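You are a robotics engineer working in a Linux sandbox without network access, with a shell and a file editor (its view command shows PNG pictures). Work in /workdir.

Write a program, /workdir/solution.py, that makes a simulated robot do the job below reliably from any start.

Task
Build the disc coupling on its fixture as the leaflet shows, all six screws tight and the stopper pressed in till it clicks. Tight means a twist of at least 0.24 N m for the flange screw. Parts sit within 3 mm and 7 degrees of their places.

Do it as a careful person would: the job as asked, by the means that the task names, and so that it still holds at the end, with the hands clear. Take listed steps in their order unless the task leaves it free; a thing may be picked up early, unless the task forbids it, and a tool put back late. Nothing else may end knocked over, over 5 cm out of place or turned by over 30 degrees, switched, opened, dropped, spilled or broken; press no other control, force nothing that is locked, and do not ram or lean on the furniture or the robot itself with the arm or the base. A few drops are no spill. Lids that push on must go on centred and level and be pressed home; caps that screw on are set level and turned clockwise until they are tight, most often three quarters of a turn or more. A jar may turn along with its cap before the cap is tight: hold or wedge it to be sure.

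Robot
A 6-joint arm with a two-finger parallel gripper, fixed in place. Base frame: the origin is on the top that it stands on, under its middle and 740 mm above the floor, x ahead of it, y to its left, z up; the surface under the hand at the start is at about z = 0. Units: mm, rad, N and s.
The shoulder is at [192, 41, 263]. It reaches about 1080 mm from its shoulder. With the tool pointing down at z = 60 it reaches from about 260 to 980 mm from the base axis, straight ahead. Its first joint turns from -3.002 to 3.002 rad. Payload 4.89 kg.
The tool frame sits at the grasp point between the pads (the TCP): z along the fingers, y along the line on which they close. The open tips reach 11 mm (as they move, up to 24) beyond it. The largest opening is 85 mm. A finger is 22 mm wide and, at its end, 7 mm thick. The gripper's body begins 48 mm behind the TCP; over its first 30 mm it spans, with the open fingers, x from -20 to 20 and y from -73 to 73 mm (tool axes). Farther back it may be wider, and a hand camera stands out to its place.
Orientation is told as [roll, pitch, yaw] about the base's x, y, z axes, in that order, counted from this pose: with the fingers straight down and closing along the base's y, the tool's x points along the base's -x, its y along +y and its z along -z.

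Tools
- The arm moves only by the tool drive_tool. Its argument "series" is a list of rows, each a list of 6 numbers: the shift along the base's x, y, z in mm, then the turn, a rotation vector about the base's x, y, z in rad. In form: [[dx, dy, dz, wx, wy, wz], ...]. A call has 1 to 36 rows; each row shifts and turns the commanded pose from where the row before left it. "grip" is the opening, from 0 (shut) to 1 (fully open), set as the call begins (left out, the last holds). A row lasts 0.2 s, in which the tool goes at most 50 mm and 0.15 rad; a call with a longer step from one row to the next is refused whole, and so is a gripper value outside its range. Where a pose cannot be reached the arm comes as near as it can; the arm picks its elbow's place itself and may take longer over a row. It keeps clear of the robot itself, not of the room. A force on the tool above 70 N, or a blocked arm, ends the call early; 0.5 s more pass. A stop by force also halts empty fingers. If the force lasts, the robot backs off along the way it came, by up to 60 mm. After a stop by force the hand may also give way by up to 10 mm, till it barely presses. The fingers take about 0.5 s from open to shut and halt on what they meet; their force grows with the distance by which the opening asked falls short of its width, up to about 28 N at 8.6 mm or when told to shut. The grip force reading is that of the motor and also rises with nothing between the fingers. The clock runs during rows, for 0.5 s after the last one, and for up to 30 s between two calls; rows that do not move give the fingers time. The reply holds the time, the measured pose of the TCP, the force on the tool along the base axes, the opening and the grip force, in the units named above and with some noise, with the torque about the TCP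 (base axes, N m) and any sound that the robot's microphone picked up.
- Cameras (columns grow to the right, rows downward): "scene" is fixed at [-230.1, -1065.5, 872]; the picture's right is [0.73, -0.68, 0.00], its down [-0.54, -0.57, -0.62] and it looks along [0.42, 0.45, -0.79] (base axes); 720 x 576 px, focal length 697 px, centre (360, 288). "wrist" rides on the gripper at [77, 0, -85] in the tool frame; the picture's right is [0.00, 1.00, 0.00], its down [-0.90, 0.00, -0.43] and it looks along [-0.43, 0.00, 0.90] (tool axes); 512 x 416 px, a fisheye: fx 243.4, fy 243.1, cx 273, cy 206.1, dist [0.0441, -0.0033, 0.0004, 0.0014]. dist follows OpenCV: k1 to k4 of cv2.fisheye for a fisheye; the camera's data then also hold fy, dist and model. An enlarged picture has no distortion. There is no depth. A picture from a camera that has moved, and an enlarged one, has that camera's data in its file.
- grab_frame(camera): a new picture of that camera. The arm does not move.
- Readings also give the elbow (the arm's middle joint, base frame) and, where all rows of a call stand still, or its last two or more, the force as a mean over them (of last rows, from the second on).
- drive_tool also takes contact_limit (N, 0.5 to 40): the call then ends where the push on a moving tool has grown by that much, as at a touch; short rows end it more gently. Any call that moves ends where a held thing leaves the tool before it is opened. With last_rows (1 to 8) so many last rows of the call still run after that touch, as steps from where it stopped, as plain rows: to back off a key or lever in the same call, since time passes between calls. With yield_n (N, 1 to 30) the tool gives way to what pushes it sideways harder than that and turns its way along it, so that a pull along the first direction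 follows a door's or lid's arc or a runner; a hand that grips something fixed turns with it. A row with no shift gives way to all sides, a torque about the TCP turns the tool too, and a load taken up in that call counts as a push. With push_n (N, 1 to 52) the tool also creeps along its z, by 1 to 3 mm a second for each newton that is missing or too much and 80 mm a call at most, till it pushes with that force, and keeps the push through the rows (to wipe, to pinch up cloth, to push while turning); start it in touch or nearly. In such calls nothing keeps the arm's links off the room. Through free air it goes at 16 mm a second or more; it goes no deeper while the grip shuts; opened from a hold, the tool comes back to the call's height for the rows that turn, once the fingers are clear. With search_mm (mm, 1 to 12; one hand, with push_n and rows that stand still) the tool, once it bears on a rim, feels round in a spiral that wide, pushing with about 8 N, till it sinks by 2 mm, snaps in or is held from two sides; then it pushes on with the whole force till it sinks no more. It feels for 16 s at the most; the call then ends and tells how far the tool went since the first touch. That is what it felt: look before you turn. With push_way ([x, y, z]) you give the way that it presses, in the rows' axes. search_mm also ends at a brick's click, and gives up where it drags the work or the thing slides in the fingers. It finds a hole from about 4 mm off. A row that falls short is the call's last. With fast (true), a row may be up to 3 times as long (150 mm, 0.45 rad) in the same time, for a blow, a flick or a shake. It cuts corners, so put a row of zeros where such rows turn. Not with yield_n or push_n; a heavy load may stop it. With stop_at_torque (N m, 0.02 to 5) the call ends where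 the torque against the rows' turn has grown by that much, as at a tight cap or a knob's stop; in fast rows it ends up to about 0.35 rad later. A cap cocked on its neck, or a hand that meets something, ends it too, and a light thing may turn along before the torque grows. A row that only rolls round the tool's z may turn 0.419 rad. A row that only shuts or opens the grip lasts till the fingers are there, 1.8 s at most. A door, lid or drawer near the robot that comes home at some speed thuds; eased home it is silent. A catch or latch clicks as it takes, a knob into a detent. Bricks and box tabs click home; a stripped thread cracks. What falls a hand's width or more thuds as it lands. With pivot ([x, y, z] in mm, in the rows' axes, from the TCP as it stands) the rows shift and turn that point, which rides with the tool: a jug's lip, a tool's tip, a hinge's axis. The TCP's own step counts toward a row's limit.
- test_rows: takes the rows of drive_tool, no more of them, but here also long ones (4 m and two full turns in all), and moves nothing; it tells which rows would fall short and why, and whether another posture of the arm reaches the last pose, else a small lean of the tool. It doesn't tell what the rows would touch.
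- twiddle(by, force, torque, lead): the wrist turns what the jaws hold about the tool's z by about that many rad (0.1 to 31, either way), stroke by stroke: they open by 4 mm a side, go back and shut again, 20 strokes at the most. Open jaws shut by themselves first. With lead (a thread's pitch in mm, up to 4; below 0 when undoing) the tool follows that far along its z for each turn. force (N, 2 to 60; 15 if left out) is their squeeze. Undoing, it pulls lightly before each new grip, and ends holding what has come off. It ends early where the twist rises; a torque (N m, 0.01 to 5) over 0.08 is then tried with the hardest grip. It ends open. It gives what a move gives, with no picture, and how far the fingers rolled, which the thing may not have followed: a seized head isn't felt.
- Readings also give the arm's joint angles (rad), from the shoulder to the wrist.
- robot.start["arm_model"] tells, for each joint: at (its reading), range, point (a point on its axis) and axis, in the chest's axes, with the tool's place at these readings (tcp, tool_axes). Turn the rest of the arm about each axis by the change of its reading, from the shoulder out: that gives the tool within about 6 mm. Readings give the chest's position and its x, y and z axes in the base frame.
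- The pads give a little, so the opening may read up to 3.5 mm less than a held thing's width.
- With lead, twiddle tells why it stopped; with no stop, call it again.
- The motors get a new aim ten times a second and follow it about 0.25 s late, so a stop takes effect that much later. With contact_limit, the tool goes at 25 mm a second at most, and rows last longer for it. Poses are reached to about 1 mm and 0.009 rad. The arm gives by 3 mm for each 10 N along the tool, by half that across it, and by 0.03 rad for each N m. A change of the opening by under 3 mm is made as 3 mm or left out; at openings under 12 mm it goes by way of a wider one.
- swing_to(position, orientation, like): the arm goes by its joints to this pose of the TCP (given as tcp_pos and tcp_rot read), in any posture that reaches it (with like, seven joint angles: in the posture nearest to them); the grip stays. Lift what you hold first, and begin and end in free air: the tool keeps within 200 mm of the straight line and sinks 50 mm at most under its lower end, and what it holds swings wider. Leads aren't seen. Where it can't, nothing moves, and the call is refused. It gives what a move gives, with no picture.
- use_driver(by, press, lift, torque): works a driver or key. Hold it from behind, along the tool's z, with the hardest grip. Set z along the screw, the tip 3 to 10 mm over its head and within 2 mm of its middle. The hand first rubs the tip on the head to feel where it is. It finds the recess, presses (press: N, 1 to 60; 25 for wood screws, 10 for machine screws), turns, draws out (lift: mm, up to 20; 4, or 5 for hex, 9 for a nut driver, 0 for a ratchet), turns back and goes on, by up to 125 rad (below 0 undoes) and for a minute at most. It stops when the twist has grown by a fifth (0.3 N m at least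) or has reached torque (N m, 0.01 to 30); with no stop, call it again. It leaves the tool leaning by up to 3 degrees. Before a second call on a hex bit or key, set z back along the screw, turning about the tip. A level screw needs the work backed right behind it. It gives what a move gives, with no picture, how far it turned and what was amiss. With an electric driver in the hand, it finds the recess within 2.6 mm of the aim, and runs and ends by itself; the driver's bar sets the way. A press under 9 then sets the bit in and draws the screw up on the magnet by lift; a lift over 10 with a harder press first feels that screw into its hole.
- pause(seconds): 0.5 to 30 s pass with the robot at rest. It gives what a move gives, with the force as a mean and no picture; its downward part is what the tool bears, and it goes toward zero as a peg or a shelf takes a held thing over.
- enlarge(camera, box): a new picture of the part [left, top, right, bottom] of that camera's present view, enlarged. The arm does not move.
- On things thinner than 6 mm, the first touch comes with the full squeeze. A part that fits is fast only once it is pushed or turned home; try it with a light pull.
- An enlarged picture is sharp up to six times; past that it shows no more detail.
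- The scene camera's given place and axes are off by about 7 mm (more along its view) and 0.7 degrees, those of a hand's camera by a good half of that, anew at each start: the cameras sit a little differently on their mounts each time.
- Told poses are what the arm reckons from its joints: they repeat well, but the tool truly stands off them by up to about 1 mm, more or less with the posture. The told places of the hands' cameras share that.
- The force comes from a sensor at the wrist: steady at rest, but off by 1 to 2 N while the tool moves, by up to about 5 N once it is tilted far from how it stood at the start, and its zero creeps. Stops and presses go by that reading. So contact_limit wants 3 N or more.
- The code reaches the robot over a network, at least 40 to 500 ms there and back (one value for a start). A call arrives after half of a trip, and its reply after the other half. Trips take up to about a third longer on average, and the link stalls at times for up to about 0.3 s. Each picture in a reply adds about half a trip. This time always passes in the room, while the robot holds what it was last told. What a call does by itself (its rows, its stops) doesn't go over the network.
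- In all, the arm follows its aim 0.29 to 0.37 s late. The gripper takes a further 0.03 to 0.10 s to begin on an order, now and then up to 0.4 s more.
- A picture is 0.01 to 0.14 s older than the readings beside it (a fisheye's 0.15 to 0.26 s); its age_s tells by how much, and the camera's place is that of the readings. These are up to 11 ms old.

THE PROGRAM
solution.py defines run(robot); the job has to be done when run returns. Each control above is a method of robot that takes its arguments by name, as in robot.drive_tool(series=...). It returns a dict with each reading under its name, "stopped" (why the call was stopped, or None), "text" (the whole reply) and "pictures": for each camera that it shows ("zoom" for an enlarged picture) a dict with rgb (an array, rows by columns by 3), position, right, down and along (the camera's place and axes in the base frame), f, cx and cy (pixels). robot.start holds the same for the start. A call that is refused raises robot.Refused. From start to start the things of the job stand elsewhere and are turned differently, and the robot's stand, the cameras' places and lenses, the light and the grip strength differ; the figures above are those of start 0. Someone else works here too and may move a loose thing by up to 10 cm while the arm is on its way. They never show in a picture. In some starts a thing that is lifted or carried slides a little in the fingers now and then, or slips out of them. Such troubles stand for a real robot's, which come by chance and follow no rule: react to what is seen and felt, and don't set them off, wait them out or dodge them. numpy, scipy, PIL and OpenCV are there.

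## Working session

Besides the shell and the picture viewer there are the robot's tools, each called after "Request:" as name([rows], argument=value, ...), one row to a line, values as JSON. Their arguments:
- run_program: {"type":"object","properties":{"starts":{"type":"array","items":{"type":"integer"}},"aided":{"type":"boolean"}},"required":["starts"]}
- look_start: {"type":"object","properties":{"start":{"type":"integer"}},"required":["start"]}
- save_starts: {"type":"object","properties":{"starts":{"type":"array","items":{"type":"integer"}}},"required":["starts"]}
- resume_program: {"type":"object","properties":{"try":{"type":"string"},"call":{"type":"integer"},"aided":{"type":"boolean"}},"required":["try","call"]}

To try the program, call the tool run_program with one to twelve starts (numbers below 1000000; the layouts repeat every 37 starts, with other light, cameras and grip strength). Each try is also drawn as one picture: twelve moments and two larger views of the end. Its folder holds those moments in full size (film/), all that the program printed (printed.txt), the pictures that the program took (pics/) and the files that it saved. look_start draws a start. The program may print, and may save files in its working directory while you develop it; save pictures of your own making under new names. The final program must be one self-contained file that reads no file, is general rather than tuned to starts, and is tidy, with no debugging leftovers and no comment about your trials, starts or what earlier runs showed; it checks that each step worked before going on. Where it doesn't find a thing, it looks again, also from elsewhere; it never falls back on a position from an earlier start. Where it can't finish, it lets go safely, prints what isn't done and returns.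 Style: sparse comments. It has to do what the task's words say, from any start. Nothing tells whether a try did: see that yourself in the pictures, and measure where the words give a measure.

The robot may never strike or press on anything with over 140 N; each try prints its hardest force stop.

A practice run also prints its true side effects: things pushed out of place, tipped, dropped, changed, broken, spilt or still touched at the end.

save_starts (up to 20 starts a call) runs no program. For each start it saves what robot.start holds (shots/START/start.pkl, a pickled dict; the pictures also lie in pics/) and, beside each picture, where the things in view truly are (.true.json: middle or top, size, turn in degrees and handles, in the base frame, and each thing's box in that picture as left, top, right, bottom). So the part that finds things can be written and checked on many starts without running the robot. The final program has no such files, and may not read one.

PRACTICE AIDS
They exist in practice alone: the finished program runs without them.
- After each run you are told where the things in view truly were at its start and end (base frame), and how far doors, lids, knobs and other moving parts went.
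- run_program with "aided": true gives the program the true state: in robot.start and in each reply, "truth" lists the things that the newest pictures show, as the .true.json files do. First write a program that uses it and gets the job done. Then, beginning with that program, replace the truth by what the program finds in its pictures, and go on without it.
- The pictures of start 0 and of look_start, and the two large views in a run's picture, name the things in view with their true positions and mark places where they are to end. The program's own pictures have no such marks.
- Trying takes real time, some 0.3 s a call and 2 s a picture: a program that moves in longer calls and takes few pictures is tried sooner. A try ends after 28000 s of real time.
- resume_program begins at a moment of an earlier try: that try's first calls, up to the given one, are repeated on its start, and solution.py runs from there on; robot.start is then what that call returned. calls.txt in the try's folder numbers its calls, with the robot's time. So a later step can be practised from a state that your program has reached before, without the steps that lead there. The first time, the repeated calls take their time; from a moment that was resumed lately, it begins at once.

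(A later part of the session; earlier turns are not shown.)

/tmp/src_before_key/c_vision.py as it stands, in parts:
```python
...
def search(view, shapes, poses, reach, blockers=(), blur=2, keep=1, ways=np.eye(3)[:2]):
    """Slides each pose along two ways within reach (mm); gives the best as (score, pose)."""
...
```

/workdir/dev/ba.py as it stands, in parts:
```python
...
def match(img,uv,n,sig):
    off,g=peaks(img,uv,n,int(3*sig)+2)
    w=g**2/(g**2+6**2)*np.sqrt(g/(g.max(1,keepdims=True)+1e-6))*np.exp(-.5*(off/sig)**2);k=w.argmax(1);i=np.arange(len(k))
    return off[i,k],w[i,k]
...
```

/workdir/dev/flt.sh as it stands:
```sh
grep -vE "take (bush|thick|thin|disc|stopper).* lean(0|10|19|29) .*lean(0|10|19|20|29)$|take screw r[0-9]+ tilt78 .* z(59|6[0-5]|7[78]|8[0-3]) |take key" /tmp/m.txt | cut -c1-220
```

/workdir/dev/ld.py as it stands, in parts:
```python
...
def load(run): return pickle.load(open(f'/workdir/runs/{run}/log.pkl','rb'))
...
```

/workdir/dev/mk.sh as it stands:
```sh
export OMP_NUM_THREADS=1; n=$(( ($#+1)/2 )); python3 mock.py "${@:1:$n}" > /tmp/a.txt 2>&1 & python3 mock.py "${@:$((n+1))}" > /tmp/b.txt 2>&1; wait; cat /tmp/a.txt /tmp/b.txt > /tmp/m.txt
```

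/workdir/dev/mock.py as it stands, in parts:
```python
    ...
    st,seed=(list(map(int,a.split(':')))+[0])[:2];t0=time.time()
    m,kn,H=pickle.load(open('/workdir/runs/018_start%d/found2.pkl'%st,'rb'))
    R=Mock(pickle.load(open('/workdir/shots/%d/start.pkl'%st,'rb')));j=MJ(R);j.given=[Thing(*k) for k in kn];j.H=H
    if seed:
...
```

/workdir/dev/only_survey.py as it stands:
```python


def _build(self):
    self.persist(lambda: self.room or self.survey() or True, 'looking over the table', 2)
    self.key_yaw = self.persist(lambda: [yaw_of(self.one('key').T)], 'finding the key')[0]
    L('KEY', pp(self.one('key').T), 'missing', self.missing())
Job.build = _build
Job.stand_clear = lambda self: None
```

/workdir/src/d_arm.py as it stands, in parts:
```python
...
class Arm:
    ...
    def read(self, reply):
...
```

Request:
run_program(starts=[38,39,40,41,42,43,45,46,47,48,51,54], aided=true)

```text
start 38: the program ran to its end; ended at 40 s after 62 calls; force stops 0; side effects: none; picture: runs/022_start38/film.png
truly, at the start (base frame, mm): thick lobed hub middle [258.0, -470.0, 16.0], turned -11.0 degrees; flex disc middle [391.0, -571.0, 6.0], turned 44.0 degrees; thin lobed hub middle [389.0, -426.0, 16.0], turned 60.0 degrees; spacer bush middle [171.0, -874.0, 8.0], turned 5.0 degrees; spacer bush middle [153.0, -577.0, 8.0], turned -24.0 degrees; spacer bush middle [494.0, -891.0, 8.0], turned 162.0 degrees; spacer bush middle [253.0, -925.0, 8.0], turned 150.0 degrees; spacer bush middle [200.0, -833.0, 8.0], turned 85.0 degrees; spacer bush middle [100.0, -918.0, 8.0], turned 107.0 degrees; flange screw middle [162.0, -526.0, 7.0], turned -65.0 degrees; flange screw middle [174.0, -712.0, 7.0], turned -176.0 degrees; flange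 screw middle [329.0, -843.0, 7.0], turned -148.0 degrees; flange screw middle [229.0, -719.0, 7.0], turned -100.0 degrees; flange screw middle [145.0, -642.0, 7.0], turned 77.0 degrees; flange screw middle [63.0, -695.0, 7.0], turned -131.0 degrees; bore stopper middle [281.0, -765.0, 9.0], turned 84.0 degrees
truly, at the end (base frame, mm): thick lobed hub middle [258.0, -470.0, 16.0], turned -11.0 degrees; flex disc middle [391.0, -571.0, 6.0], turned 44.0 degrees; thin lobed hub middle [389.0, -426.0, 16.0], turned 60.0 degrees; spacer bush middle [171.0, -874.0, 8.0], turned 5.0 degrees; spacer bush middle [153.0, -577.0, 8.0], turned -24.0 degrees; spacer bush middle [494.0, -891.0, 8.0], turned 162.0 degrees; spacer bush middle [253.0, -925.0, 8.0], turned 150.0 degrees; spacer bush middle [200.0, -833.0, 8.0], turned 85.0 degrees; spacer bush middle [100.0, -918.0, 8.0], turned 107.0 degrees; flange screw middle [162.0, -526.0, 7.0], turned -65.0 degrees; flange screw middle [174.0, -712.0, 7.0], turned -176.0 degrees; flange screw middle [329.0, -843.0, 7.0], turned -148.0 degrees; flange screw middle [229.0, -719.0, 7.0], turned -100.0 degrees; flange screw middle [145.0, -642.0, 7.0], turned 77.0 degrees; flange screw middle [63.0, -695.0, 7.0], turned -131.0 degrees; bore stopper middle [281.0, -765.0, 9.0], turned 84.0 degrees
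The coupling is built.
calls 62, robot 40 s, real 156 s

start 39: the program ran to its end; ended at 49 s after 63 calls; force stops 0; side effects: none; picture: runs/022_start39/film.png
truly, at the start (base frame, mm): thick lobed hub middle [226.0, -382.0, 16.0], turned -142.0 degrees; flex disc middle [372.0, -579.0, 6.0], turned -105.0 degrees; thin lobed hub middle [376.0, -458.0, 16.0], turned -92.0 degrees; spacer bush middle [109.0, -701.0, 8.0], turned 131.0 degrees; spacer bush middle [435.0, -846.0, 8.0], turned -20.0 degrees; spacer bush middle [206.0, -752.0, 8.0], turned -103.0 degrees; spacer bush middle [207.0, -511.0, 8.0], turned -64.0 degrees; spacer bush middle [142.0, -837.0, 8.0], turned 153.0 degrees; spacer bush middle [226.0, -681.0, 8.0], turned 24.0 degrees; flange screw middle [63.0, -841.0, 7.0], turned -166.0 degrees; flange screw middle [353.0, -856.0, 7.0], turned -30.0 degrees; flange screw middle [14.0, -827.0, 7.0], turned 162.0 degrees; flange screw middle [150.0, -557.0, 7.0], turned 20.0 degrees; flange screw middle [233.0, -807.0, 7.0], turned -48.0 degrees; flange screw middle [60.0, -910.0, 7.0], turned -163.0 degrees; bore stopper middle [174.0, -674.0, 9.0], turned -148.0 degrees
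truly, at the end (base frame, mm): thick lobed hub middle [226.0, -382.0, 16.0], turned -142.0 degrees; flex disc middle [372.0, -579.0, 6.0], turned -105.0 degrees; thin lobed hub middle [376.0, -458.0, 16.0], turned -92.0 degrees; spacer bush middle [109.0, -701.0, 8.0], turned 131.0 degrees; spacer bush middle [435.0, -846.0, 8.0], turned -20.0 degrees; spacer bush middle [206.0, -752.0, 8.0], turned -103.0 degrees; spacer bush middle [207.0, -511.0, 8.0], turned -64.0 degrees; spacer bush middle [142.0, -837.0, 8.0], turned 153.0 degrees; spacer bush middle [226.0, -681.0, 8.0], turned 24.0 degrees; flange screw middle [63.0, -841.0, 7.0], turned -166.0 degrees; flange screw middle [353.0, -856.0, 7.0], turned -30.0 degrees; flange screw middle [14.0, -827.0, 7.0], turned 162.0 degrees; flange screw middle [150.0, -557.0, 7.0], turned 20.0 degrees; flange screw middle [233.0, -807.0, 7.0], turned -48.0 degrees; flange screw middle [60.0, -910.0, 7.0], turned -163.0 degrees; bore stopper middle [174.0, -674.0, 9.0], turned -148.0 degrees
The coupling is built.
calls 63, robot 49 s, real 126 s

start 40: the program ran to its end; ended at 40 s after 62 calls; force stops 0; side effects: none; picture: runs/022_start40/film.png
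truly, at the start (base frame, mm): thick lobed hub middle [339.0, -228.0, 16.0], turned 112.0 degrees; flex disc middle [637.0, -122.0, 6.0], turned -62.0 degrees; thin lobed hub middle [508.0, -72.0, 16.0], turned -47.0 degrees; spacer bush middle [843.0, -377.0, 8.0], turned -1.0 degrees; spacer bush middle [789.0, -177.0, 8.0], turned 132.0 degrees; spacer bush middle [719.0, -199.0, 8.0], turned -68.0 degrees; spacer bush middle [592.0, -396.0, 8.0], turned -99.0 degrees; spacer bush middle [718.0, -351.0, 8.0], turned -121.0 degrees; spacer bush middle [673.0, -216.0, 8.0], turned -138.0 degrees; flange screw middle [491.0, -183.0, 7.0], turned 136.0 degrees; flange screw middle [776.0, -580.0, 7.0], turned -83.0 degrees; flange screw middle [509.0, -313.0, 7.0], turned 99.0 degrees; flange screw middle [782.0, -398.0, 7.0], turned -75.0 degrees; flange screw middle [540.0, -407.0, 7.0], turned -65.0 degrees; flange screw middle [925.0, -315.0, 7.0], turned -85.0 degrees; bore stopper middle [480.0, -273.0, 9.0], turned 57.0 degrees
truly, at the end (base frame, mm): thick lobed hub middle [339.0, -228.0, 16.0], turned 112.0 degrees; flex disc middle [637.0, -122.0, 6.0], turned -62.0 degrees; thin lobed hub middle [508.0, -72.0, 16.0], turned -47.0 degrees; spacer bush middle [843.0, -377.0, 8.0], turned -1.0 degrees; spacer bush middle [789.0, -177.0, 8.0], turned 132.0 degrees; spacer bush middle [719.0, -199.0, 8.0], turned -68.0 degrees; spacer bush middle [592.0, -396.0, 8.0], turned -99.0 degrees; spacer bush middle [718.0, -351.0, 8.0], turned -121.0 degrees; spacer bush middle [673.0, -216.0, 8.0], turned -138.0 degrees; flange screw middle [491.0, -183.0, 7.0], turned 136.0 degrees; flange screw middle [776.0, -580.0, 7.0], turned -83.0 degrees; flange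 screw middle [509.0, -313.0, 7.0], turned 99.0 degrees; flange screw middle [782.0, -398.0, 7.0], turned -75.0 degrees; flange screw middle [540.0, -407.0, 7.0], turned -65.0 degrees; flange screw middle [925.0, -315.0, 7.0], turned -85.0 degrees; bore stopper middle [480.0, -273.0, 9.0], turned 57.0 degrees
The coupling is built.
calls 62, robot 40 s, real 125 s

start 41: the program ran to its end; ended at 48 s after 63 calls; force stops 0; side effects: none; picture: runs/022_start41/film.png
truly, at the start (base frame, mm): thick lobed hub middle [174.0, -445.0, 16.0], turned -86.0 degrees; flex disc middle [299.0, -545.0, 6.0], turned -157.0 degrees; thin lobed hub middle [379.0, -396.0, 16.0], turned 100.0 degrees; spacer bush middle [43.0, -905.0, 8.0], turned -114.0 degrees; spacer bush middle [78.0, -717.0, 8.0], turned 139.0 degrees; spacer bush middle [102.0, -595.0, 8.0], turned -40.0 degrees; spacer bush middle [8.0, -700.0, 8.0], turned -41.0 degrees; spacer bush middle [93.0, -865.0, 8.0], turned -180.0 degrees; spacer bush middle [155.0, -738.0, 8.0], turned 173.0 degrees; flange screw middle [36.0, -624.0, 7.0], turned -51.0 degrees; flange screw middle [307.0, -650.0, 7.0], turned -51.0 degrees; flange screw middle [164.0, -553.0, 7.0], turned 38.0 degrees; flange screw middle [286.0, -426.0, 7.0], turned -36.0 degrees; flange screw middle [180.0, -795.0, 7.0], turned -75.0 degrees; flange screw middle [285.0, -703.0, 7.0], turned -5.0 degrees; bore stopper middle [203.0, -861.0, 9.0], turned -116.0 degrees
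truly, at the end (base frame, mm): thick lobed hub middle [174.0, -445.0, 16.0], turned -86.0 degrees; flex disc middle [299.0, -545.0, 6.0], turned -157.0 degrees; thin lobed hub middle [379.0, -396.0, 16.0], turned 100.0 degrees; spacer bush middle [43.0, -905.0, 8.0], turned -114.0 degrees; spacer bush middle [78.0, -717.0, 8.0], turned 139.0 degrees; spacer bush middle [102.0, -595.0, 8.0], turned -40.0 degrees; spacer bush middle [8.0, -700.0, 8.0], turned -41.0 degrees; spacer bush middle [93.0, -865.0, 8.0], turned -180.0 degrees; spacer bush middle [155.0, -738.0, 8.0], turned 173.0 degrees; flange screw middle [36.0, -624.0, 7.0], turned -51.0 degrees; flange screw middle [307.0, -650.0, 7.0], turned -51.0 degrees; flange screw middle [164.0, -553.0, 7.0], turned 38.0 degrees; flange screw middle [286.0, -426.0, 7.0], turned -36.0 degrees; flange screw middle [180.0, -795.0, 7.0], turned -75.0 degrees; flange screw middle [285.0, -703.0, 7.0], turned -5.0 degrees; bore stopper middle [203.0, -861.0, 9.0], turned -116.0 degrees
The coupling is built.
calls 63, robot 48 s, real 148 s

start 42: the program ran to its end; ended at 44 s after 62 calls; force stops 0; side effects: none; picture: runs/022_start42/film.png
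truly, at the start (base frame, mm): thick lobed hub middle [139.0, -321.0, 16.0], turned -57.0 degrees; flex disc middle [391.0, -525.0, 6.0], turned -84.0 degrees; thin lobed hub middle [357.0, -315.0, 16.0], turned -42.0 degrees; spacer bush middle [164.0, -579.0, 8.0], turned 0.0 degrees; spacer bush middle [424.0, -816.0, 8.0], turned 171.0 degrees; spacer bush middle [104.0, -555.0, 8.0], turned -149.0 degrees; spacer bush middle [443.0, -749.0, 8.0], turned 150.0 degrees; spacer bush middle [245.0, -391.0, 8.0], turned -122.0 degrees; spacer bush middle [171.0, -840.0, 8.0], turned -142.0 degrees; flange screw middle [230.0, -439.0, 7.0], turned 79.0 degrees; flange screw middle [49.0, -667.0, 7.0], turned 143.0 degrees; flange screw middle [238.0, -824.0, 7.0], turned -166.0 degrees; flange screw middle [397.0, -431.0, 7.0], turned -129.0 degrees; flange screw middle [424.0, -685.0, 7.0], turned -178.0 degrees; flange screw middle [178.0, -655.0, 7.0], turned 96.0 degrees; bore stopper middle [199.0, -729.0, 9.0], turned -12.0 degrees
truly, at the end (base frame, mm): thick lobed hub middle [139.0, -321.0, 16.0], turned -57.0 degrees; flex disc middle [391.0, -525.0, 6.0], turned -84.0 degrees; thin lobed hub middle [357.0, -315.0, 16.0], turned -42.0 degrees; spacer bush middle [164.0, -579.0, 8.0], turned 0.0 degrees; spacer bush middle [424.0, -816.0, 8.0], turned 171.0 degrees; spacer bush middle [104.0, -555.0, 8.0], turned -149.0 degrees; spacer bush middle [443.0, -749.0, 8.0], turned 150.0 degrees; spacer bush middle [245.0, -391.0, 8.0], turned -122.0 degrees; spacer bush middle [171.0, -840.0, 8.0], turned -142.0 degrees; flange screw middle [230.0, -439.0, 7.0], turned 79.0 degrees; flange screw middle [49.0, -667.0, 7.0], turned 143.0 degrees; flange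 screw middle [238.0, -824.0, 7.0], turned -166.0 degrees; flange screw middle [397.0, -431.0, 7.0], turned -129.0 degrees; flange screw middle [424.0, -685.0, 7.0], turned -178.0 degrees; flange screw middle [178.0, -655.0, 7.0], turned 96.0 degrees; bore stopper middle [199.0, -729.0, 9.0], turned -12.0 degrees
The coupling is built.
calls 62, robot 44 s, real 148 s

start 43: the program ran to its end; ended at 44 s after 62 calls; force stops 0; side effects: none; picture: runs/022_start43/film.png
truly, at the start (base frame, mm): thick lobed hub middle [142.0, -374.0, 16.0], turned -5.0 degrees; flex disc middle [331.0, -508.0, 6.0], turned -163.0 degrees; thin lobed hub middle [242.0, -257.0, 16.0], turned -174.0 degrees; spacer bush middle [402.0, -642.0, 8.0], turned 175.0 degrees; spacer bush middle [162.0, -775.0, 8.0], turned 72.0 degrees; spacer bush middle [199.0, -576.0, 8.0], turned -104.0 degrees; spacer bush middle [153.0, -669.0, 8.0], turned -92.0 degrees; spacer bush middle [236.0, -720.0, 8.0], turned 43.0 degrees; spacer bush middle [130.0, -820.0, 8.0], turned 94.0 degrees; flange screw middle [369.0, -400.0, 7.0], turned -50.0 degrees; flange screw middle [282.0, -387.0, 7.0], turned -48.0 degrees; flange screw middle [407.0, -786.0, 7.0], turned 64.0 degrees; flange screw middle [109.0, -723.0, 7.0], turned 75.0 degrees; flange screw middle [252.0, -868.0, 7.0], turned -168.0 degrees; flange screw middle [115.0, -562.0, 7.0], turned -95.0 degrees; bore stopper middle [25.0, -610.0, 9.0], turned 169.0 degrees
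truly, at the end (base frame, mm): thick lobed hub middle [142.0, -374.0, 16.0], turned -5.0 degrees; flex disc middle [331.0, -508.0, 6.0], turned -163.0 degrees; thin lobed hub middle [242.0, -257.0, 16.0], turned -174.0 degrees; spacer bush middle [402.0, -642.0, 8.0], turned 175.0 degrees; spacer bush middle [162.0, -775.0, 8.0], turned 72.0 degrees; spacer bush middle [199.0, -576.0, 8.0], turned -104.0 degrees; spacer bush middle [153.0, -669.0, 8.0], turned -92.0 degrees; spacer bush middle [236.0, -720.0, 8.0], turned 43.0 degrees; spacer bush middle [130.0, -820.0, 8.0], turned 94.0 degrees; flange screw middle [369.0, -400.0, 7.0], turned -50.0 degrees; flange screw middle [282.0, -387.0, 7.0], turned -48.0 degrees; flange screw middle [407.0, -786.0, 7.0], turned 64.0 degrees; flange screw middle [109.0, -723.0, 7.0], turned 75.0 degrees; flange screw middle [252.0, -868.0, 7.0], turned -168.0 degrees; flange screw middle [115.0, -562.0, 7.0], turned -95.0 degrees; bore stopper middle [25.0, -610.0, 9.0], turned 169.0 degrees
The coupling is built.
calls 62, robot 44 s, real 143 s

start 45: the program ran to its end; ended at 62 s after 62 calls; force stops 0; side effects: none; picture: runs/022_start45/film.png
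truly, at the start (base frame, mm): thick lobed hub middle [153.0, -469.0, 16.0], turned -159.0 degrees; flex disc middle [377.0, -598.0, 6.0], turned 180.0 degrees; thin lobed hub middle [321.0, -395.0, 16.0], turned -118.0 degrees; spacer bush middle [383.0, -772.0, 8.0], turned 74.0 degrees; spacer bush middle [277.0, -631.0, 8.0], turned -85.0 degrees; spacer bush middle [148.0, -633.0, 8.0], turned 141.0 degrees; spacer bush middle [146.0, -684.0, 8.0], turned 175.0 degrees; spacer bush middle [42.0, -823.0, 8.0], turned -59.0 degrees; spacer bush middle [386.0, -694.0, 8.0], turned 31.0 degrees; flange screw middle [-1.0, -751.0, 7.0], turned 87.0 degrees; flange screw middle [78.0, -642.0, 7.0], turned -163.0 degrees; flange screw middle [155.0, -842.0, 7.0], turned -34.0 degrees; flange screw middle [167.0, -928.0, 7.0], turned -125.0 degrees; flange screw middle [222.0, -724.0, 7.0], turned -3.0 degrees; flange screw middle [58.0, -933.0, 7.0], turned -71.0 degrees; bore stopper middle [90.0, -720.0, 9.0], turned -111.0 degrees
truly, at the end (base frame, mm): thick lobed hub middle [153.0, -469.0, 16.0], turned -159.0 degrees; flex disc middle [377.0, -598.0, 6.0], turned 180.0 degrees; thin lobed hub middle [321.0, -395.0, 16.0], turned -118.0 degrees; spacer bush middle [383.0, -772.0, 8.0], turned 74.0 degrees; spacer bush middle [277.0, -631.0, 8.0], turned -85.0 degrees; spacer bush middle [148.0, -633.0, 8.0], turned 141.0 degrees; spacer bush middle [146.0, -684.0, 8.0], turned 175.0 degrees; spacer bush middle [42.0, -823.0, 8.0], turned -59.0 degrees; spacer bush middle [386.0, -694.0, 8.0], turned 31.0 degrees; flange screw middle [-1.0, -751.0, 7.0], turned 87.0 degrees; flange screw middle [78.0, -642.0, 7.0], turned -163.0 degrees; flange screw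 middle [155.0, -842.0, 7.0], turned -34.0 degrees; flange screw middle [167.0, -928.0, 7.0], turned -125.0 degrees; flange screw middle [222.0, -724.0, 7.0], turned -3.0 degrees; flange screw middle [58.0, -933.0, 7.0], turned -71.0 degrees; bore stopper middle [90.0, -720.0, 9.0], turned -111.0 degrees
The coupling is built.
calls 62, robot 61 s, real 129 s

start 46: the program ran to its end; ended at 44 s after 63 calls; force stops 0; side effects: none; picture: runs/022_start46/film.png
truly, at the start (base frame, mm): thick lobed hub middle [191.0, -444.0, 16.0], turned -40.0 degrees; flex disc middle [391.0, -526.0, 6.0], turned -84.0 degrees; thin lobed hub middle [320.0, -351.0, 16.0], turned -89.0 degrees; spacer bush middle [57.0, -735.0, 8.0], turned -5.0 degrees; spacer bush middle [416.0, -613.0, 8.0], turned -65.0 degrees; spacer bush middle [215.0, -843.0, 8.0], turned 14.0 degrees; spacer bush middle [177.0, -615.0, 8.0], turned 110.0 degrees; spacer bush middle [384.0, -868.0, 8.0], turned 139.0 degrees; spacer bush middle [85.0, -878.0, 8.0], turned -31.0 degrees; flange screw middle [288.0, -456.0, 7.0], turned -175.0 degrees; flange screw middle [303.0, -780.0, 7.0], turned 92.0 degrees; flange screw middle [345.0, -872.0, 7.0], turned -73.0 degrees; flange screw middle [322.0, -546.0, 7.0], turned 19.0 degrees; flange screw middle [233.0, -732.0, 7.0], turned 60.0 degrees; flange screw middle [134.0, -704.0, 7.0], turned -88.0 degrees; bore stopper middle [112.0, -606.0, 9.0], turned -126.0 degrees
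truly, at the end (base frame, mm): thick lobed hub middle [191.0, -444.0, 16.0], turned -40.0 degrees; flex disc middle [391.0, -526.0, 6.0], turned -84.0 degrees; thin lobed hub middle [320.0, -351.0, 16.0], turned -89.0 degrees; spacer bush middle [57.0, -735.0, 8.0], turned -5.0 degrees; spacer bush middle [416.0, -613.0, 8.0], turned -65.0 degrees; spacer bush middle [215.0, -843.0, 8.0], turned 14.0 degrees; spacer bush middle [177.0, -615.0, 8.0], turned 110.0 degrees; spacer bush middle [384.0, -868.0, 8.0], turned 139.0 degrees; spacer bush middle [85.0, -878.0, 8.0], turned -31.0 degrees; flange screw middle [288.0, -456.0, 7.0], turned -175.0 degrees; flange screw middle [303.0, -780.0, 7.0], turned 92.0 degrees; flange screw middle [345.0, -872.0, 7.0], turned -73.0 degrees; flange screw middle [322.0, -546.0, 7.0], turned 19.0 degrees; flange screw middle [233.0, -732.0, 7.0], turned 60.0 degrees; flange screw middle [134.0, -704.0, 7.0], turned -88.0 degrees; bore stopper middle [112.0, -606.0, 9.0], turned -126.0 degrees
The coupling is built.
calls 63, robot 44 s, real 180 s

start 47: the program ran to its end; ended at 43 s after 62 calls; force stops 0; side effects: none; picture: runs/022_start47/film.png
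truly, at the start (base frame, mm): thick lobed hub middle [443.0, -196.0, 16.0], turned 97.0 degrees; flex disc middle [693.0, -110.0, 6.0], turned -50.0 degrees; thin lobed hub middle [456.0, -11.0, 16.0], turned 140.0 degrees; spacer bush middle [762.0, -377.0, 8.0], turned -73.0 degrees; spacer bush middle [703.0, -304.0, 8.0], turned 66.0 degrees; spacer bush middle [512.0, -458.0, 8.0], turned -79.0 degrees; spacer bush middle [622.0, -335.0, 8.0], turned 21.0 degrees; spacer bush middle [629.0, -541.0, 8.0], turned 107.0 degrees; spacer bush middle [703.0, -458.0, 8.0], turned -164.0 degrees; flange screw middle [769.0, -472.0, 7.0], turned -172.0 degrees; flange screw middle [597.0, -390.0, 7.0], turned 24.0 degrees; flange screw middle [707.0, -261.0, 7.0], turned -50.0 degrees; flange screw middle [551.0, -40.0, 7.0], turned 101.0 degrees; flange screw middle [918.0, -335.0, 7.0], turned 0.0 degrees; flange screw middle [876.0, -244.0, 7.0], turned 37.0 degrees; bore stopper middle [513.0, -319.0, 9.0], turned -54.0 degrees
truly, at the end (base frame, mm): thick lobed hub middle [443.0, -196.0, 16.0], turned 97.0 degrees; flex disc middle [693.0, -110.0, 6.0], turned -50.0 degrees; thin lobed hub middle [456.0, -11.0, 16.0], turned 140.0 degrees; spacer bush middle [762.0, -377.0, 8.0], turned -73.0 degrees; spacer bush middle [703.0, -304.0, 8.0], turned 66.0 degrees; spacer bush middle [512.0, -458.0, 8.0], turned -79.0 degrees; spacer bush middle [622.0, -335.0, 8.0], turned 21.0 degrees; spacer bush middle [629.0, -541.0, 8.0], turned 107.0 degrees; spacer bush middle [703.0, -458.0, 8.0], turned -164.0 degrees; flange screw middle [769.0, -472.0, 7.0], turned -172.0 degrees; flange screw middle [597.0, -390.0, 7.0], turned 24.0 degrees; flange screw middle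 [707.0, -261.0, 7.0], turned -50.0 degrees; flange screw middle [551.0, -40.0, 7.0], turned 101.0 degrees; flange screw middle [918.0, -335.0, 7.0], turned 0.0 degrees; flange screw middle [876.0, -244.0, 7.0], turned 37.0 degrees; bore stopper middle [513.0, -319.0, 9.0], turned -54.0 degrees
The coupling is built.
calls 62, robot 43 s, real 128 s

start 48: the program ran to its end; ended at 47 s after 63 calls; force stops 0; side effects: none; picture: runs/022_start48/film.png
truly, at the start (base frame, mm): thick lobed hub middle [82.0, -402.0, 16.0], turned -68.0 degrees; flex disc middle [324.0, -610.0, 6.0], turned -79.0 degrees; thin lobed hub middle [318.0, -440.0, 16.0], turned -86.0 degrees; spacer bush middle [50.0, -795.0, 8.0], turned 22.0 degrees; spacer bush middle [392.0, -691.0, 8.0], turned 130.0 degrees; spacer bush middle [81.0, -577.0, 8.0], turned 51.0 degrees; spacer bush middle [169.0, -516.0, 8.0], turned 115.0 degrees; spacer bush middle [310.0, -898.0, 8.0], turned 69.0 degrees; spacer bush middle [120.0, -929.0, 8.0], turned 110.0 degrees; flange screw middle [44.0, -670.0, 7.0], turned 150.0 degrees; flange screw middle [3.0, -730.0, 7.0], turned 40.0 degrees; flange screw middle [233.0, -728.0, 7.0], turned -87.0 degrees; flange screw middle [-28.0, -795.0, 7.0], turned 153.0 degrees; flange screw middle [140.0, -761.0, 7.0], turned -86.0 degrees; flange screw middle [226.0, -453.0, 7.0], turned -40.0 degrees; bore stopper middle [196.0, -886.0, 9.0], turned 98.0 degrees
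truly, at the end (base frame, mm): thick lobed hub middle [82.0, -402.0, 16.0], turned -68.0 degrees; flex disc middle [324.0, -610.0, 6.0], turned -79.0 degrees; thin lobed hub middle [318.0, -440.0, 16.0], turned -86.0 degrees; spacer bush middle [50.0, -795.0, 8.0], turned 22.0 degrees; spacer bush middle [392.0, -691.0, 8.0], turned 130.0 degrees; spacer bush middle [81.0, -577.0, 8.0], turned 51.0 degrees; spacer bush middle [169.0, -516.0, 8.0], turned 115.0 degrees; spacer bush middle [310.0, -898.0, 8.0], turned 69.0 degrees; spacer bush middle [120.0, -929.0, 8.0], turned 110.0 degrees; flange screw middle [44.0, -670.0, 7.0], turned 150.0 degrees; flange screw middle [3.0, -730.0, 7.0], turned 40.0 degrees; flange screw middle [233.0, -728.0, 7.0], turned -87.0 degrees; flange screw middle [-28.0, -795.0, 7.0], turned 153.0 degrees; flange screw middle [140.0, -761.0, 7.0], turned -86.0 degrees; flange screw middle [226.0, -453.0, 7.0], turned -40.0 degrees; bore stopper middle [196.0, -886.0, 9.0], turned 98.0 degrees
The coupling is built.
calls 63, robot 46 s, real 179 s

start 51: the program ran to its end; ended at 69 s after 62 calls; force stops 0; side effects: none; picture: runs/022_start51/film.png
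truly, at the start (base frame, mm): thick lobed hub middle [157.0, -380.0, 16.0], turned 76.0 degrees; flex disc middle [362.0, -553.0, 6.0], turned 176.0 degrees; thin lobed hub middle [286.0, -389.0, 16.0], turned -76.0 degrees; spacer bush middle [238.0, -645.0, 8.0], turned 23.0 degrees; spacer bush middle [94.0, -748.0, 8.0], turned 31.0 degrees; spacer bush middle [146.0, -627.0, 8.0], turned 87.0 degrees; spacer bush middle [75.0, -640.0, 8.0], turned 54.0 degrees; spacer bush middle [135.0, -573.0, 8.0], turned -92.0 degrees; spacer bush middle [289.0, -603.0, 8.0], turned -46.0 degrees; flange screw middle [-19.0, -736.0, 7.0], turned -157.0 degrees; flange screw middle [260.0, -820.0, 7.0], turned -151.0 degrees; flange screw middle [153.0, -768.0, 7.0], turned -29.0 degrees; flange screw middle [36.0, -525.0, 7.0], turned -164.0 degrees; flange screw middle [190.0, -468.0, 7.0], turned -55.0 degrees; flange screw middle [216.0, -818.0, 7.0], turned -30.0 degrees; bore stopper middle [215.0, -693.0, 9.0], turned -24.0 degrees
truly, at the end (base frame, mm): thick lobed hub middle [157.0, -380.0, 16.0], turned 76.0 degrees; flex disc middle [362.0, -553.0, 6.0], turned 176.0 degrees; thin lobed hub middle [286.0, -389.0, 16.0], turned -76.0 degrees; spacer bush middle [238.0, -645.0, 8.0], turned 23.0 degrees; spacer bush middle [94.0, -748.0, 8.0], turned 31.0 degrees; spacer bush middle [146.0, -627.0, 8.0], turned 87.0 degrees; spacer bush middle [75.0, -640.0, 8.0], turned 54.0 degrees; spacer bush middle [135.0, -573.0, 8.0], turned -92.0 degrees; spacer bush middle [289.0, -603.0, 8.0], turned -46.0 degrees; flange screw middle [260.0, -820.0, 7.0], turned -151.0 degrees; flange screw middle [153.0, -768.0, 7.0], turned -29.0 degrees; flange screw middle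 [36.0, -525.0, 7.0], turned -164.0 degrees; flange screw middle [190.0, -468.0, 7.0], turned -55.0 degrees; flange screw middle [216.0, -818.0, 7.0], turned -30.0 degrees; bore stopper middle [215.0, -693.0, 9.0], turned -24.0 degrees; screw block middle [312.0, -705.0, 12.0], turned -90.0 degrees
The coupling is built.
calls 62, robot 69 s, real 160 s

start 54: the program ran to its end; ended at 43 s after 62 calls; force stops 0; side effects: none; picture: runs/022_start54/film.png
truly, at the start (base frame, mm): thick lobed hub middle [79.0, -412.0, 16.0], turned -81.0 degrees; flex disc middle [371.0, -580.0, 6.0], turned 51.0 degrees; thin lobed hub middle [249.0, -330.0, 16.0], turned -166.0 degrees; spacer bush middle [138.0, -721.0, 8.0], turned -68.0 degrees; spacer bush middle [237.0, -819.0, 8.0], turned 3.0 degrees; spacer bush middle [193.0, -714.0, 8.0], turned 53.0 degrees; spacer bush middle [177.0, -874.0, 8.0], turned 163.0 degrees; spacer bush middle [103.0, -820.0, 8.0], turned -44.0 degrees; spacer bush middle [149.0, -792.0, 8.0], turned 72.0 degrees; flange screw middle [134.0, -535.0, 7.0], turned -141.0 degrees; flange screw middle [195.0, -792.0, 7.0], turned -138.0 degrees; flange screw middle [441.0, -721.0, 7.0], turned 48.0 degrees; flange screw middle [312.0, -688.0, 7.0], turned 8.0 degrees; flange screw middle [433.0, -775.0, 7.0], turned -138.0 degrees; flange screw middle [152.0, -602.0, 7.0], turned -138.0 degrees; bore stopper middle [167.0, -666.0, 9.0], turned -12.0 degrees
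truly, at the end (base frame, mm): thick lobed hub middle [79.0, -412.0, 16.0], turned -81.0 degrees; flex disc middle [371.0, -580.0, 6.0], turned 51.0 degrees; thin lobed hub middle [249.0, -330.0, 16.0], turned -166.0 degrees; spacer bush middle [138.0, -721.0, 8.0], turned -68.0 degrees; spacer bush middle [237.0, -819.0, 8.0], turned 3.0 degrees; spacer bush middle [193.0, -714.0, 8.0], turned 53.0 degrees; spacer bush middle [177.0, -874.0, 8.0], turned 163.0 degrees; spacer bush middle [103.0, -820.0, 8.0], turned -44.0 degrees; spacer bush middle [149.0, -792.0, 8.0], turned 72.0 degrees; flange screw middle [134.0, -535.0, 7.0], turned -141.0 degrees; flange screw middle [195.0, -792.0, 7.0], turned -138.0 degrees; flange screw middle [441.0, -721.0, 7.0], turned 48.0 degrees; flange screw middle [312.0, -688.0, 7.0], turned 8.0 degrees; flange screw middle [433.0, -775.0, 7.0], turned -138.0 degrees; flange screw middle [152.0, -602.0, 7.0], turned -138.0 degrees; bore stopper middle [167.0, -666.0, 9.0], turned -12.0 degrees
The coupling is built.
calls 62, robot 43 s, real 172 s
```

```bash
cd /workdir/dev && python3 - <<'E'
s=open('mock.py').read()
a="    m,kn,H=pickle.load(open('/workdir/runs/018_start%d/found2.pkl'%st,'rb'))\n"
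b="""    D=[d for d in sorted(glob.glob('/workdir/runs/*/rec.pkl')) if int(d.split('start')[1].split('/')[0])%37==st and d.split('/')[3][:3]>='021']
    if D:
        RR=pickle.load(open(D[-1],'rb'));H=[r for r in RR if r['what']=='heights'][-1]['H'].astype(float);kn=[r for r in RR if r['what']=='state' and len(r['things'])>5][0]['things']
    else: m,kn,H=pickle.load(open('/workdir/runs/018_start%d/found2.pkl'%st,'rb'))
"""
assert a in s;open('mock.py','w').write(s.replace(a,b))
E
cat > sv.py <<'E'
"""survey summary: worst score and error per run"""
import sys,re,glob,numpy as np
for d in sorted(glob.glob('/workdir/runs/%03d_*'%int(sys.argv[1]))):
    lo=[];key=''
    for l in open(d+'/log.txt'):
        m=re.match(r'\s+found (.*) (\d\.\d\d) \[',l)
        if m:
            e=re.search(r'err\[([^\]]*)',l);e=np.abs(np.array(e.group(1).split(),float)).max() if e else 0
            if float(m.group(2))<0.7 or e>2.6: lo.append('%s %s e%.1f'%(m.group(1),m.group(2),e))
        if l.startswith('KEY'): key=re.sub(r'.* z','z',l.strip())
        if 'look_about' in l and l.startswith('  >'): lo.append('LOOK')
    print(d.split('/')[-1],key,lo)
E
python3 sv.py 22; timeout 570 bash mk.sh 0 7 13 1 2 3 4 5; bash flt.sh | cut -c1-150 | head -50
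```

```text
022_start38 z[0.005, -0.002, 1.0] missing {} ['bush 0.69 e1.4']
022_start39 z[0.001, -0.006, 1.0] missing {} []
022_start40 z[0.002, 0.0, 1.0] missing {} []
022_start41 z[0.002, 0.001, 1.0] missing {} ['key 0.61 e0.0']
022_start42 z[-0.015, 0.012, 1.0] missing {} []
022_start43 z[-0.009, 0.0, 1.0] missing {} []
022_start45 z[-0.002, -0.003, 1.0] missing {} []
022_start46 z[0.002, -0.005, 1.0] missing {} []
022_start47 z[0.001, -0.0, 1.0] missing {} ['screw 0.68 e0.7']
022_start48 z[0.005, 0.0, 1.0] missing {} ['bush 0.69 e0.8']
022_start51 z[0.003, -0.005, 1.0] missing {} []
022_start54 z[0.005, -0.003, 1.0] missing {} []
START 0
  take screw r666 tilt105 lean0 w8 c23 -> z11 lean1
  take screw r978 tilt78 lean21 w18 c23 -> z9 lean21
DONE 0 robot 555 s cpu 83
START 7
  take bush r1033 tilt0 lean39 w19 c9 -> z43 lean39
  take screw r921 tilt78 lean6 w18 c3 -> z9 lean6
fitting a screw: the hand cannot get at the screw
    screw [-48.49  84.44   8.86] yaw5.5 z[0.974 0.091 0.209] r 821.8429475470873 spots 3
     169 lean 39 w18 {'rack1': '-5.7@[-11. -23.   5.]', 'fixture0': '-2.8@[-11.  23.  23.]', 'key2': '-0.6@[ 20. -56. -53.]'}
     173 lean 39 w18 {'rack1': '-5.7@[11. 23.  5.]', 'fixture0': '-2.8@[ 11. -23.  23.]', 'key2': '-0.6@[-20.  56. -53.]'}
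     179 lean 39 w18 {'rack1': '-5.6@[-11. -19.   5.]', 'fixture0': '-1.2@[-11.  19.  24.]'}
     183 lean 39 w18 {'rack1': '-5.6@[11. 19.  5.]', 'fixture0': '-1.2@[ 11. -19.  24.]'}
     189 lean 46 w18 {'rack1': '-6.9@[-19. -36. -13.]', 'fixture0': '-2.9@[-11.  23.  23.]'}
     194 lean 46 w18 {'rack1': '-6.9@[ 19.  36. -13.]', 'fixture0': '-2.9@[ 11. -23.  23.]'}
     195 lean 32 w18 {'rack1': '-7.3@[-11. -16.   5.]', 'fixture0': '-4.5@[-7. 23. 23.]'}
TROUBLE 7 look_about
START 13
  DRAG screw [-41.56 120.88   8.71] yaw58.2 z[0.515 0.831 0.209] along 0.96
  take screw r719 tilt78 lean18 w18 c22 -> z9 lean18
  take screw r505 tilt95 lean0 w18 c0 -> z11 lean4
DONE 13 robot 496 s cpu 102
START 1
  take screw r886 tilt78 lean6 w35 c26 -> z9 lean6
  take screw r722 tilt78 lean0 w18 c0 -> z9 lean0
DONE 1 robot 531 s cpu 107
START 2
  take screw r828 tilt78 lean0 w18 c0 -> z9 lean0
  take screw r910 tilt78 lean6 w18 c1 -> z9 lean6
DONE 2 robot 515 s cpu 103
START 3
  take screw r629 tilt78 lean0 w18 c1 -> z9 lean0
  take screw r921 tilt78 lean6 w18 c1 -> z9 lean6
DONE 3 robot 515 s cpu 96
START 4
  take screw r483 tilt78 lean0 w18 c0 -> z9 lean0
  take screw r626 tilt78 lean0 w18 c0 -> z9 lean0
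  take screw r739 tilt78 lean6 w8 c13 -> z9 lean7
DONE 4 robot 541 s cpu 121
START 5
  take screw r775 tilt78 lean6 w18 c1 -> z9 lean6
  take screw r470 tilt78 lean0 w18 c0 -> z9 lean0
DONE 5 robot 518 s cpu 106
```

```bash
cd /workdir; ls; ls dev src; wc -l src/*
```

```text
__pycache__
dev
pics
runs
shots
solution.py
src
start0
v
dev:
ba.json
ba.py
ba1.py
ba2.py
ba3.py
build.sh
cal0.py
dbg.py
e1.py
e10.py
e2.py
e3.py
e4.py
e5.py
e6.py
e7.py
e8.py
e9.py
e_common.py
exp.sh
flt.sh
ld.py
lg.py
lib.py
mk.sh
mock.py
mont.py
only_survey.py
rec.py
sm.py
st.py
sub.py
sv.py
t1.py
t10.py
t11.py
t12.py
t13.py
t14.py
t15.py
t16.py
t17.py
t18.py
t19.py
t2.py
t20.py
t21.py
t22.py
t23.py
t24.py
t25.py
t3.py
t30.py
t31.py
t32.py
t33.py
t4.py
t5.py
t6.py
t7.py
t8.py
t9.py
tap.py
tg.py
x0.py

src:
a_geom.py
b_shapes.py
c_vision.py
d_arm.py
e_survey.py
f_plan.py
g_bench.py
h_job.py
   252 src/a_geom.py
   249 src/b_shapes.py
   224 src/c_vision.py
   135 src/d_arm.py
   303 src/e_survey.py
   288 src/f_plan.py
   387 src/g_bench.py
   390 src/h_job.py
  2228 total
```

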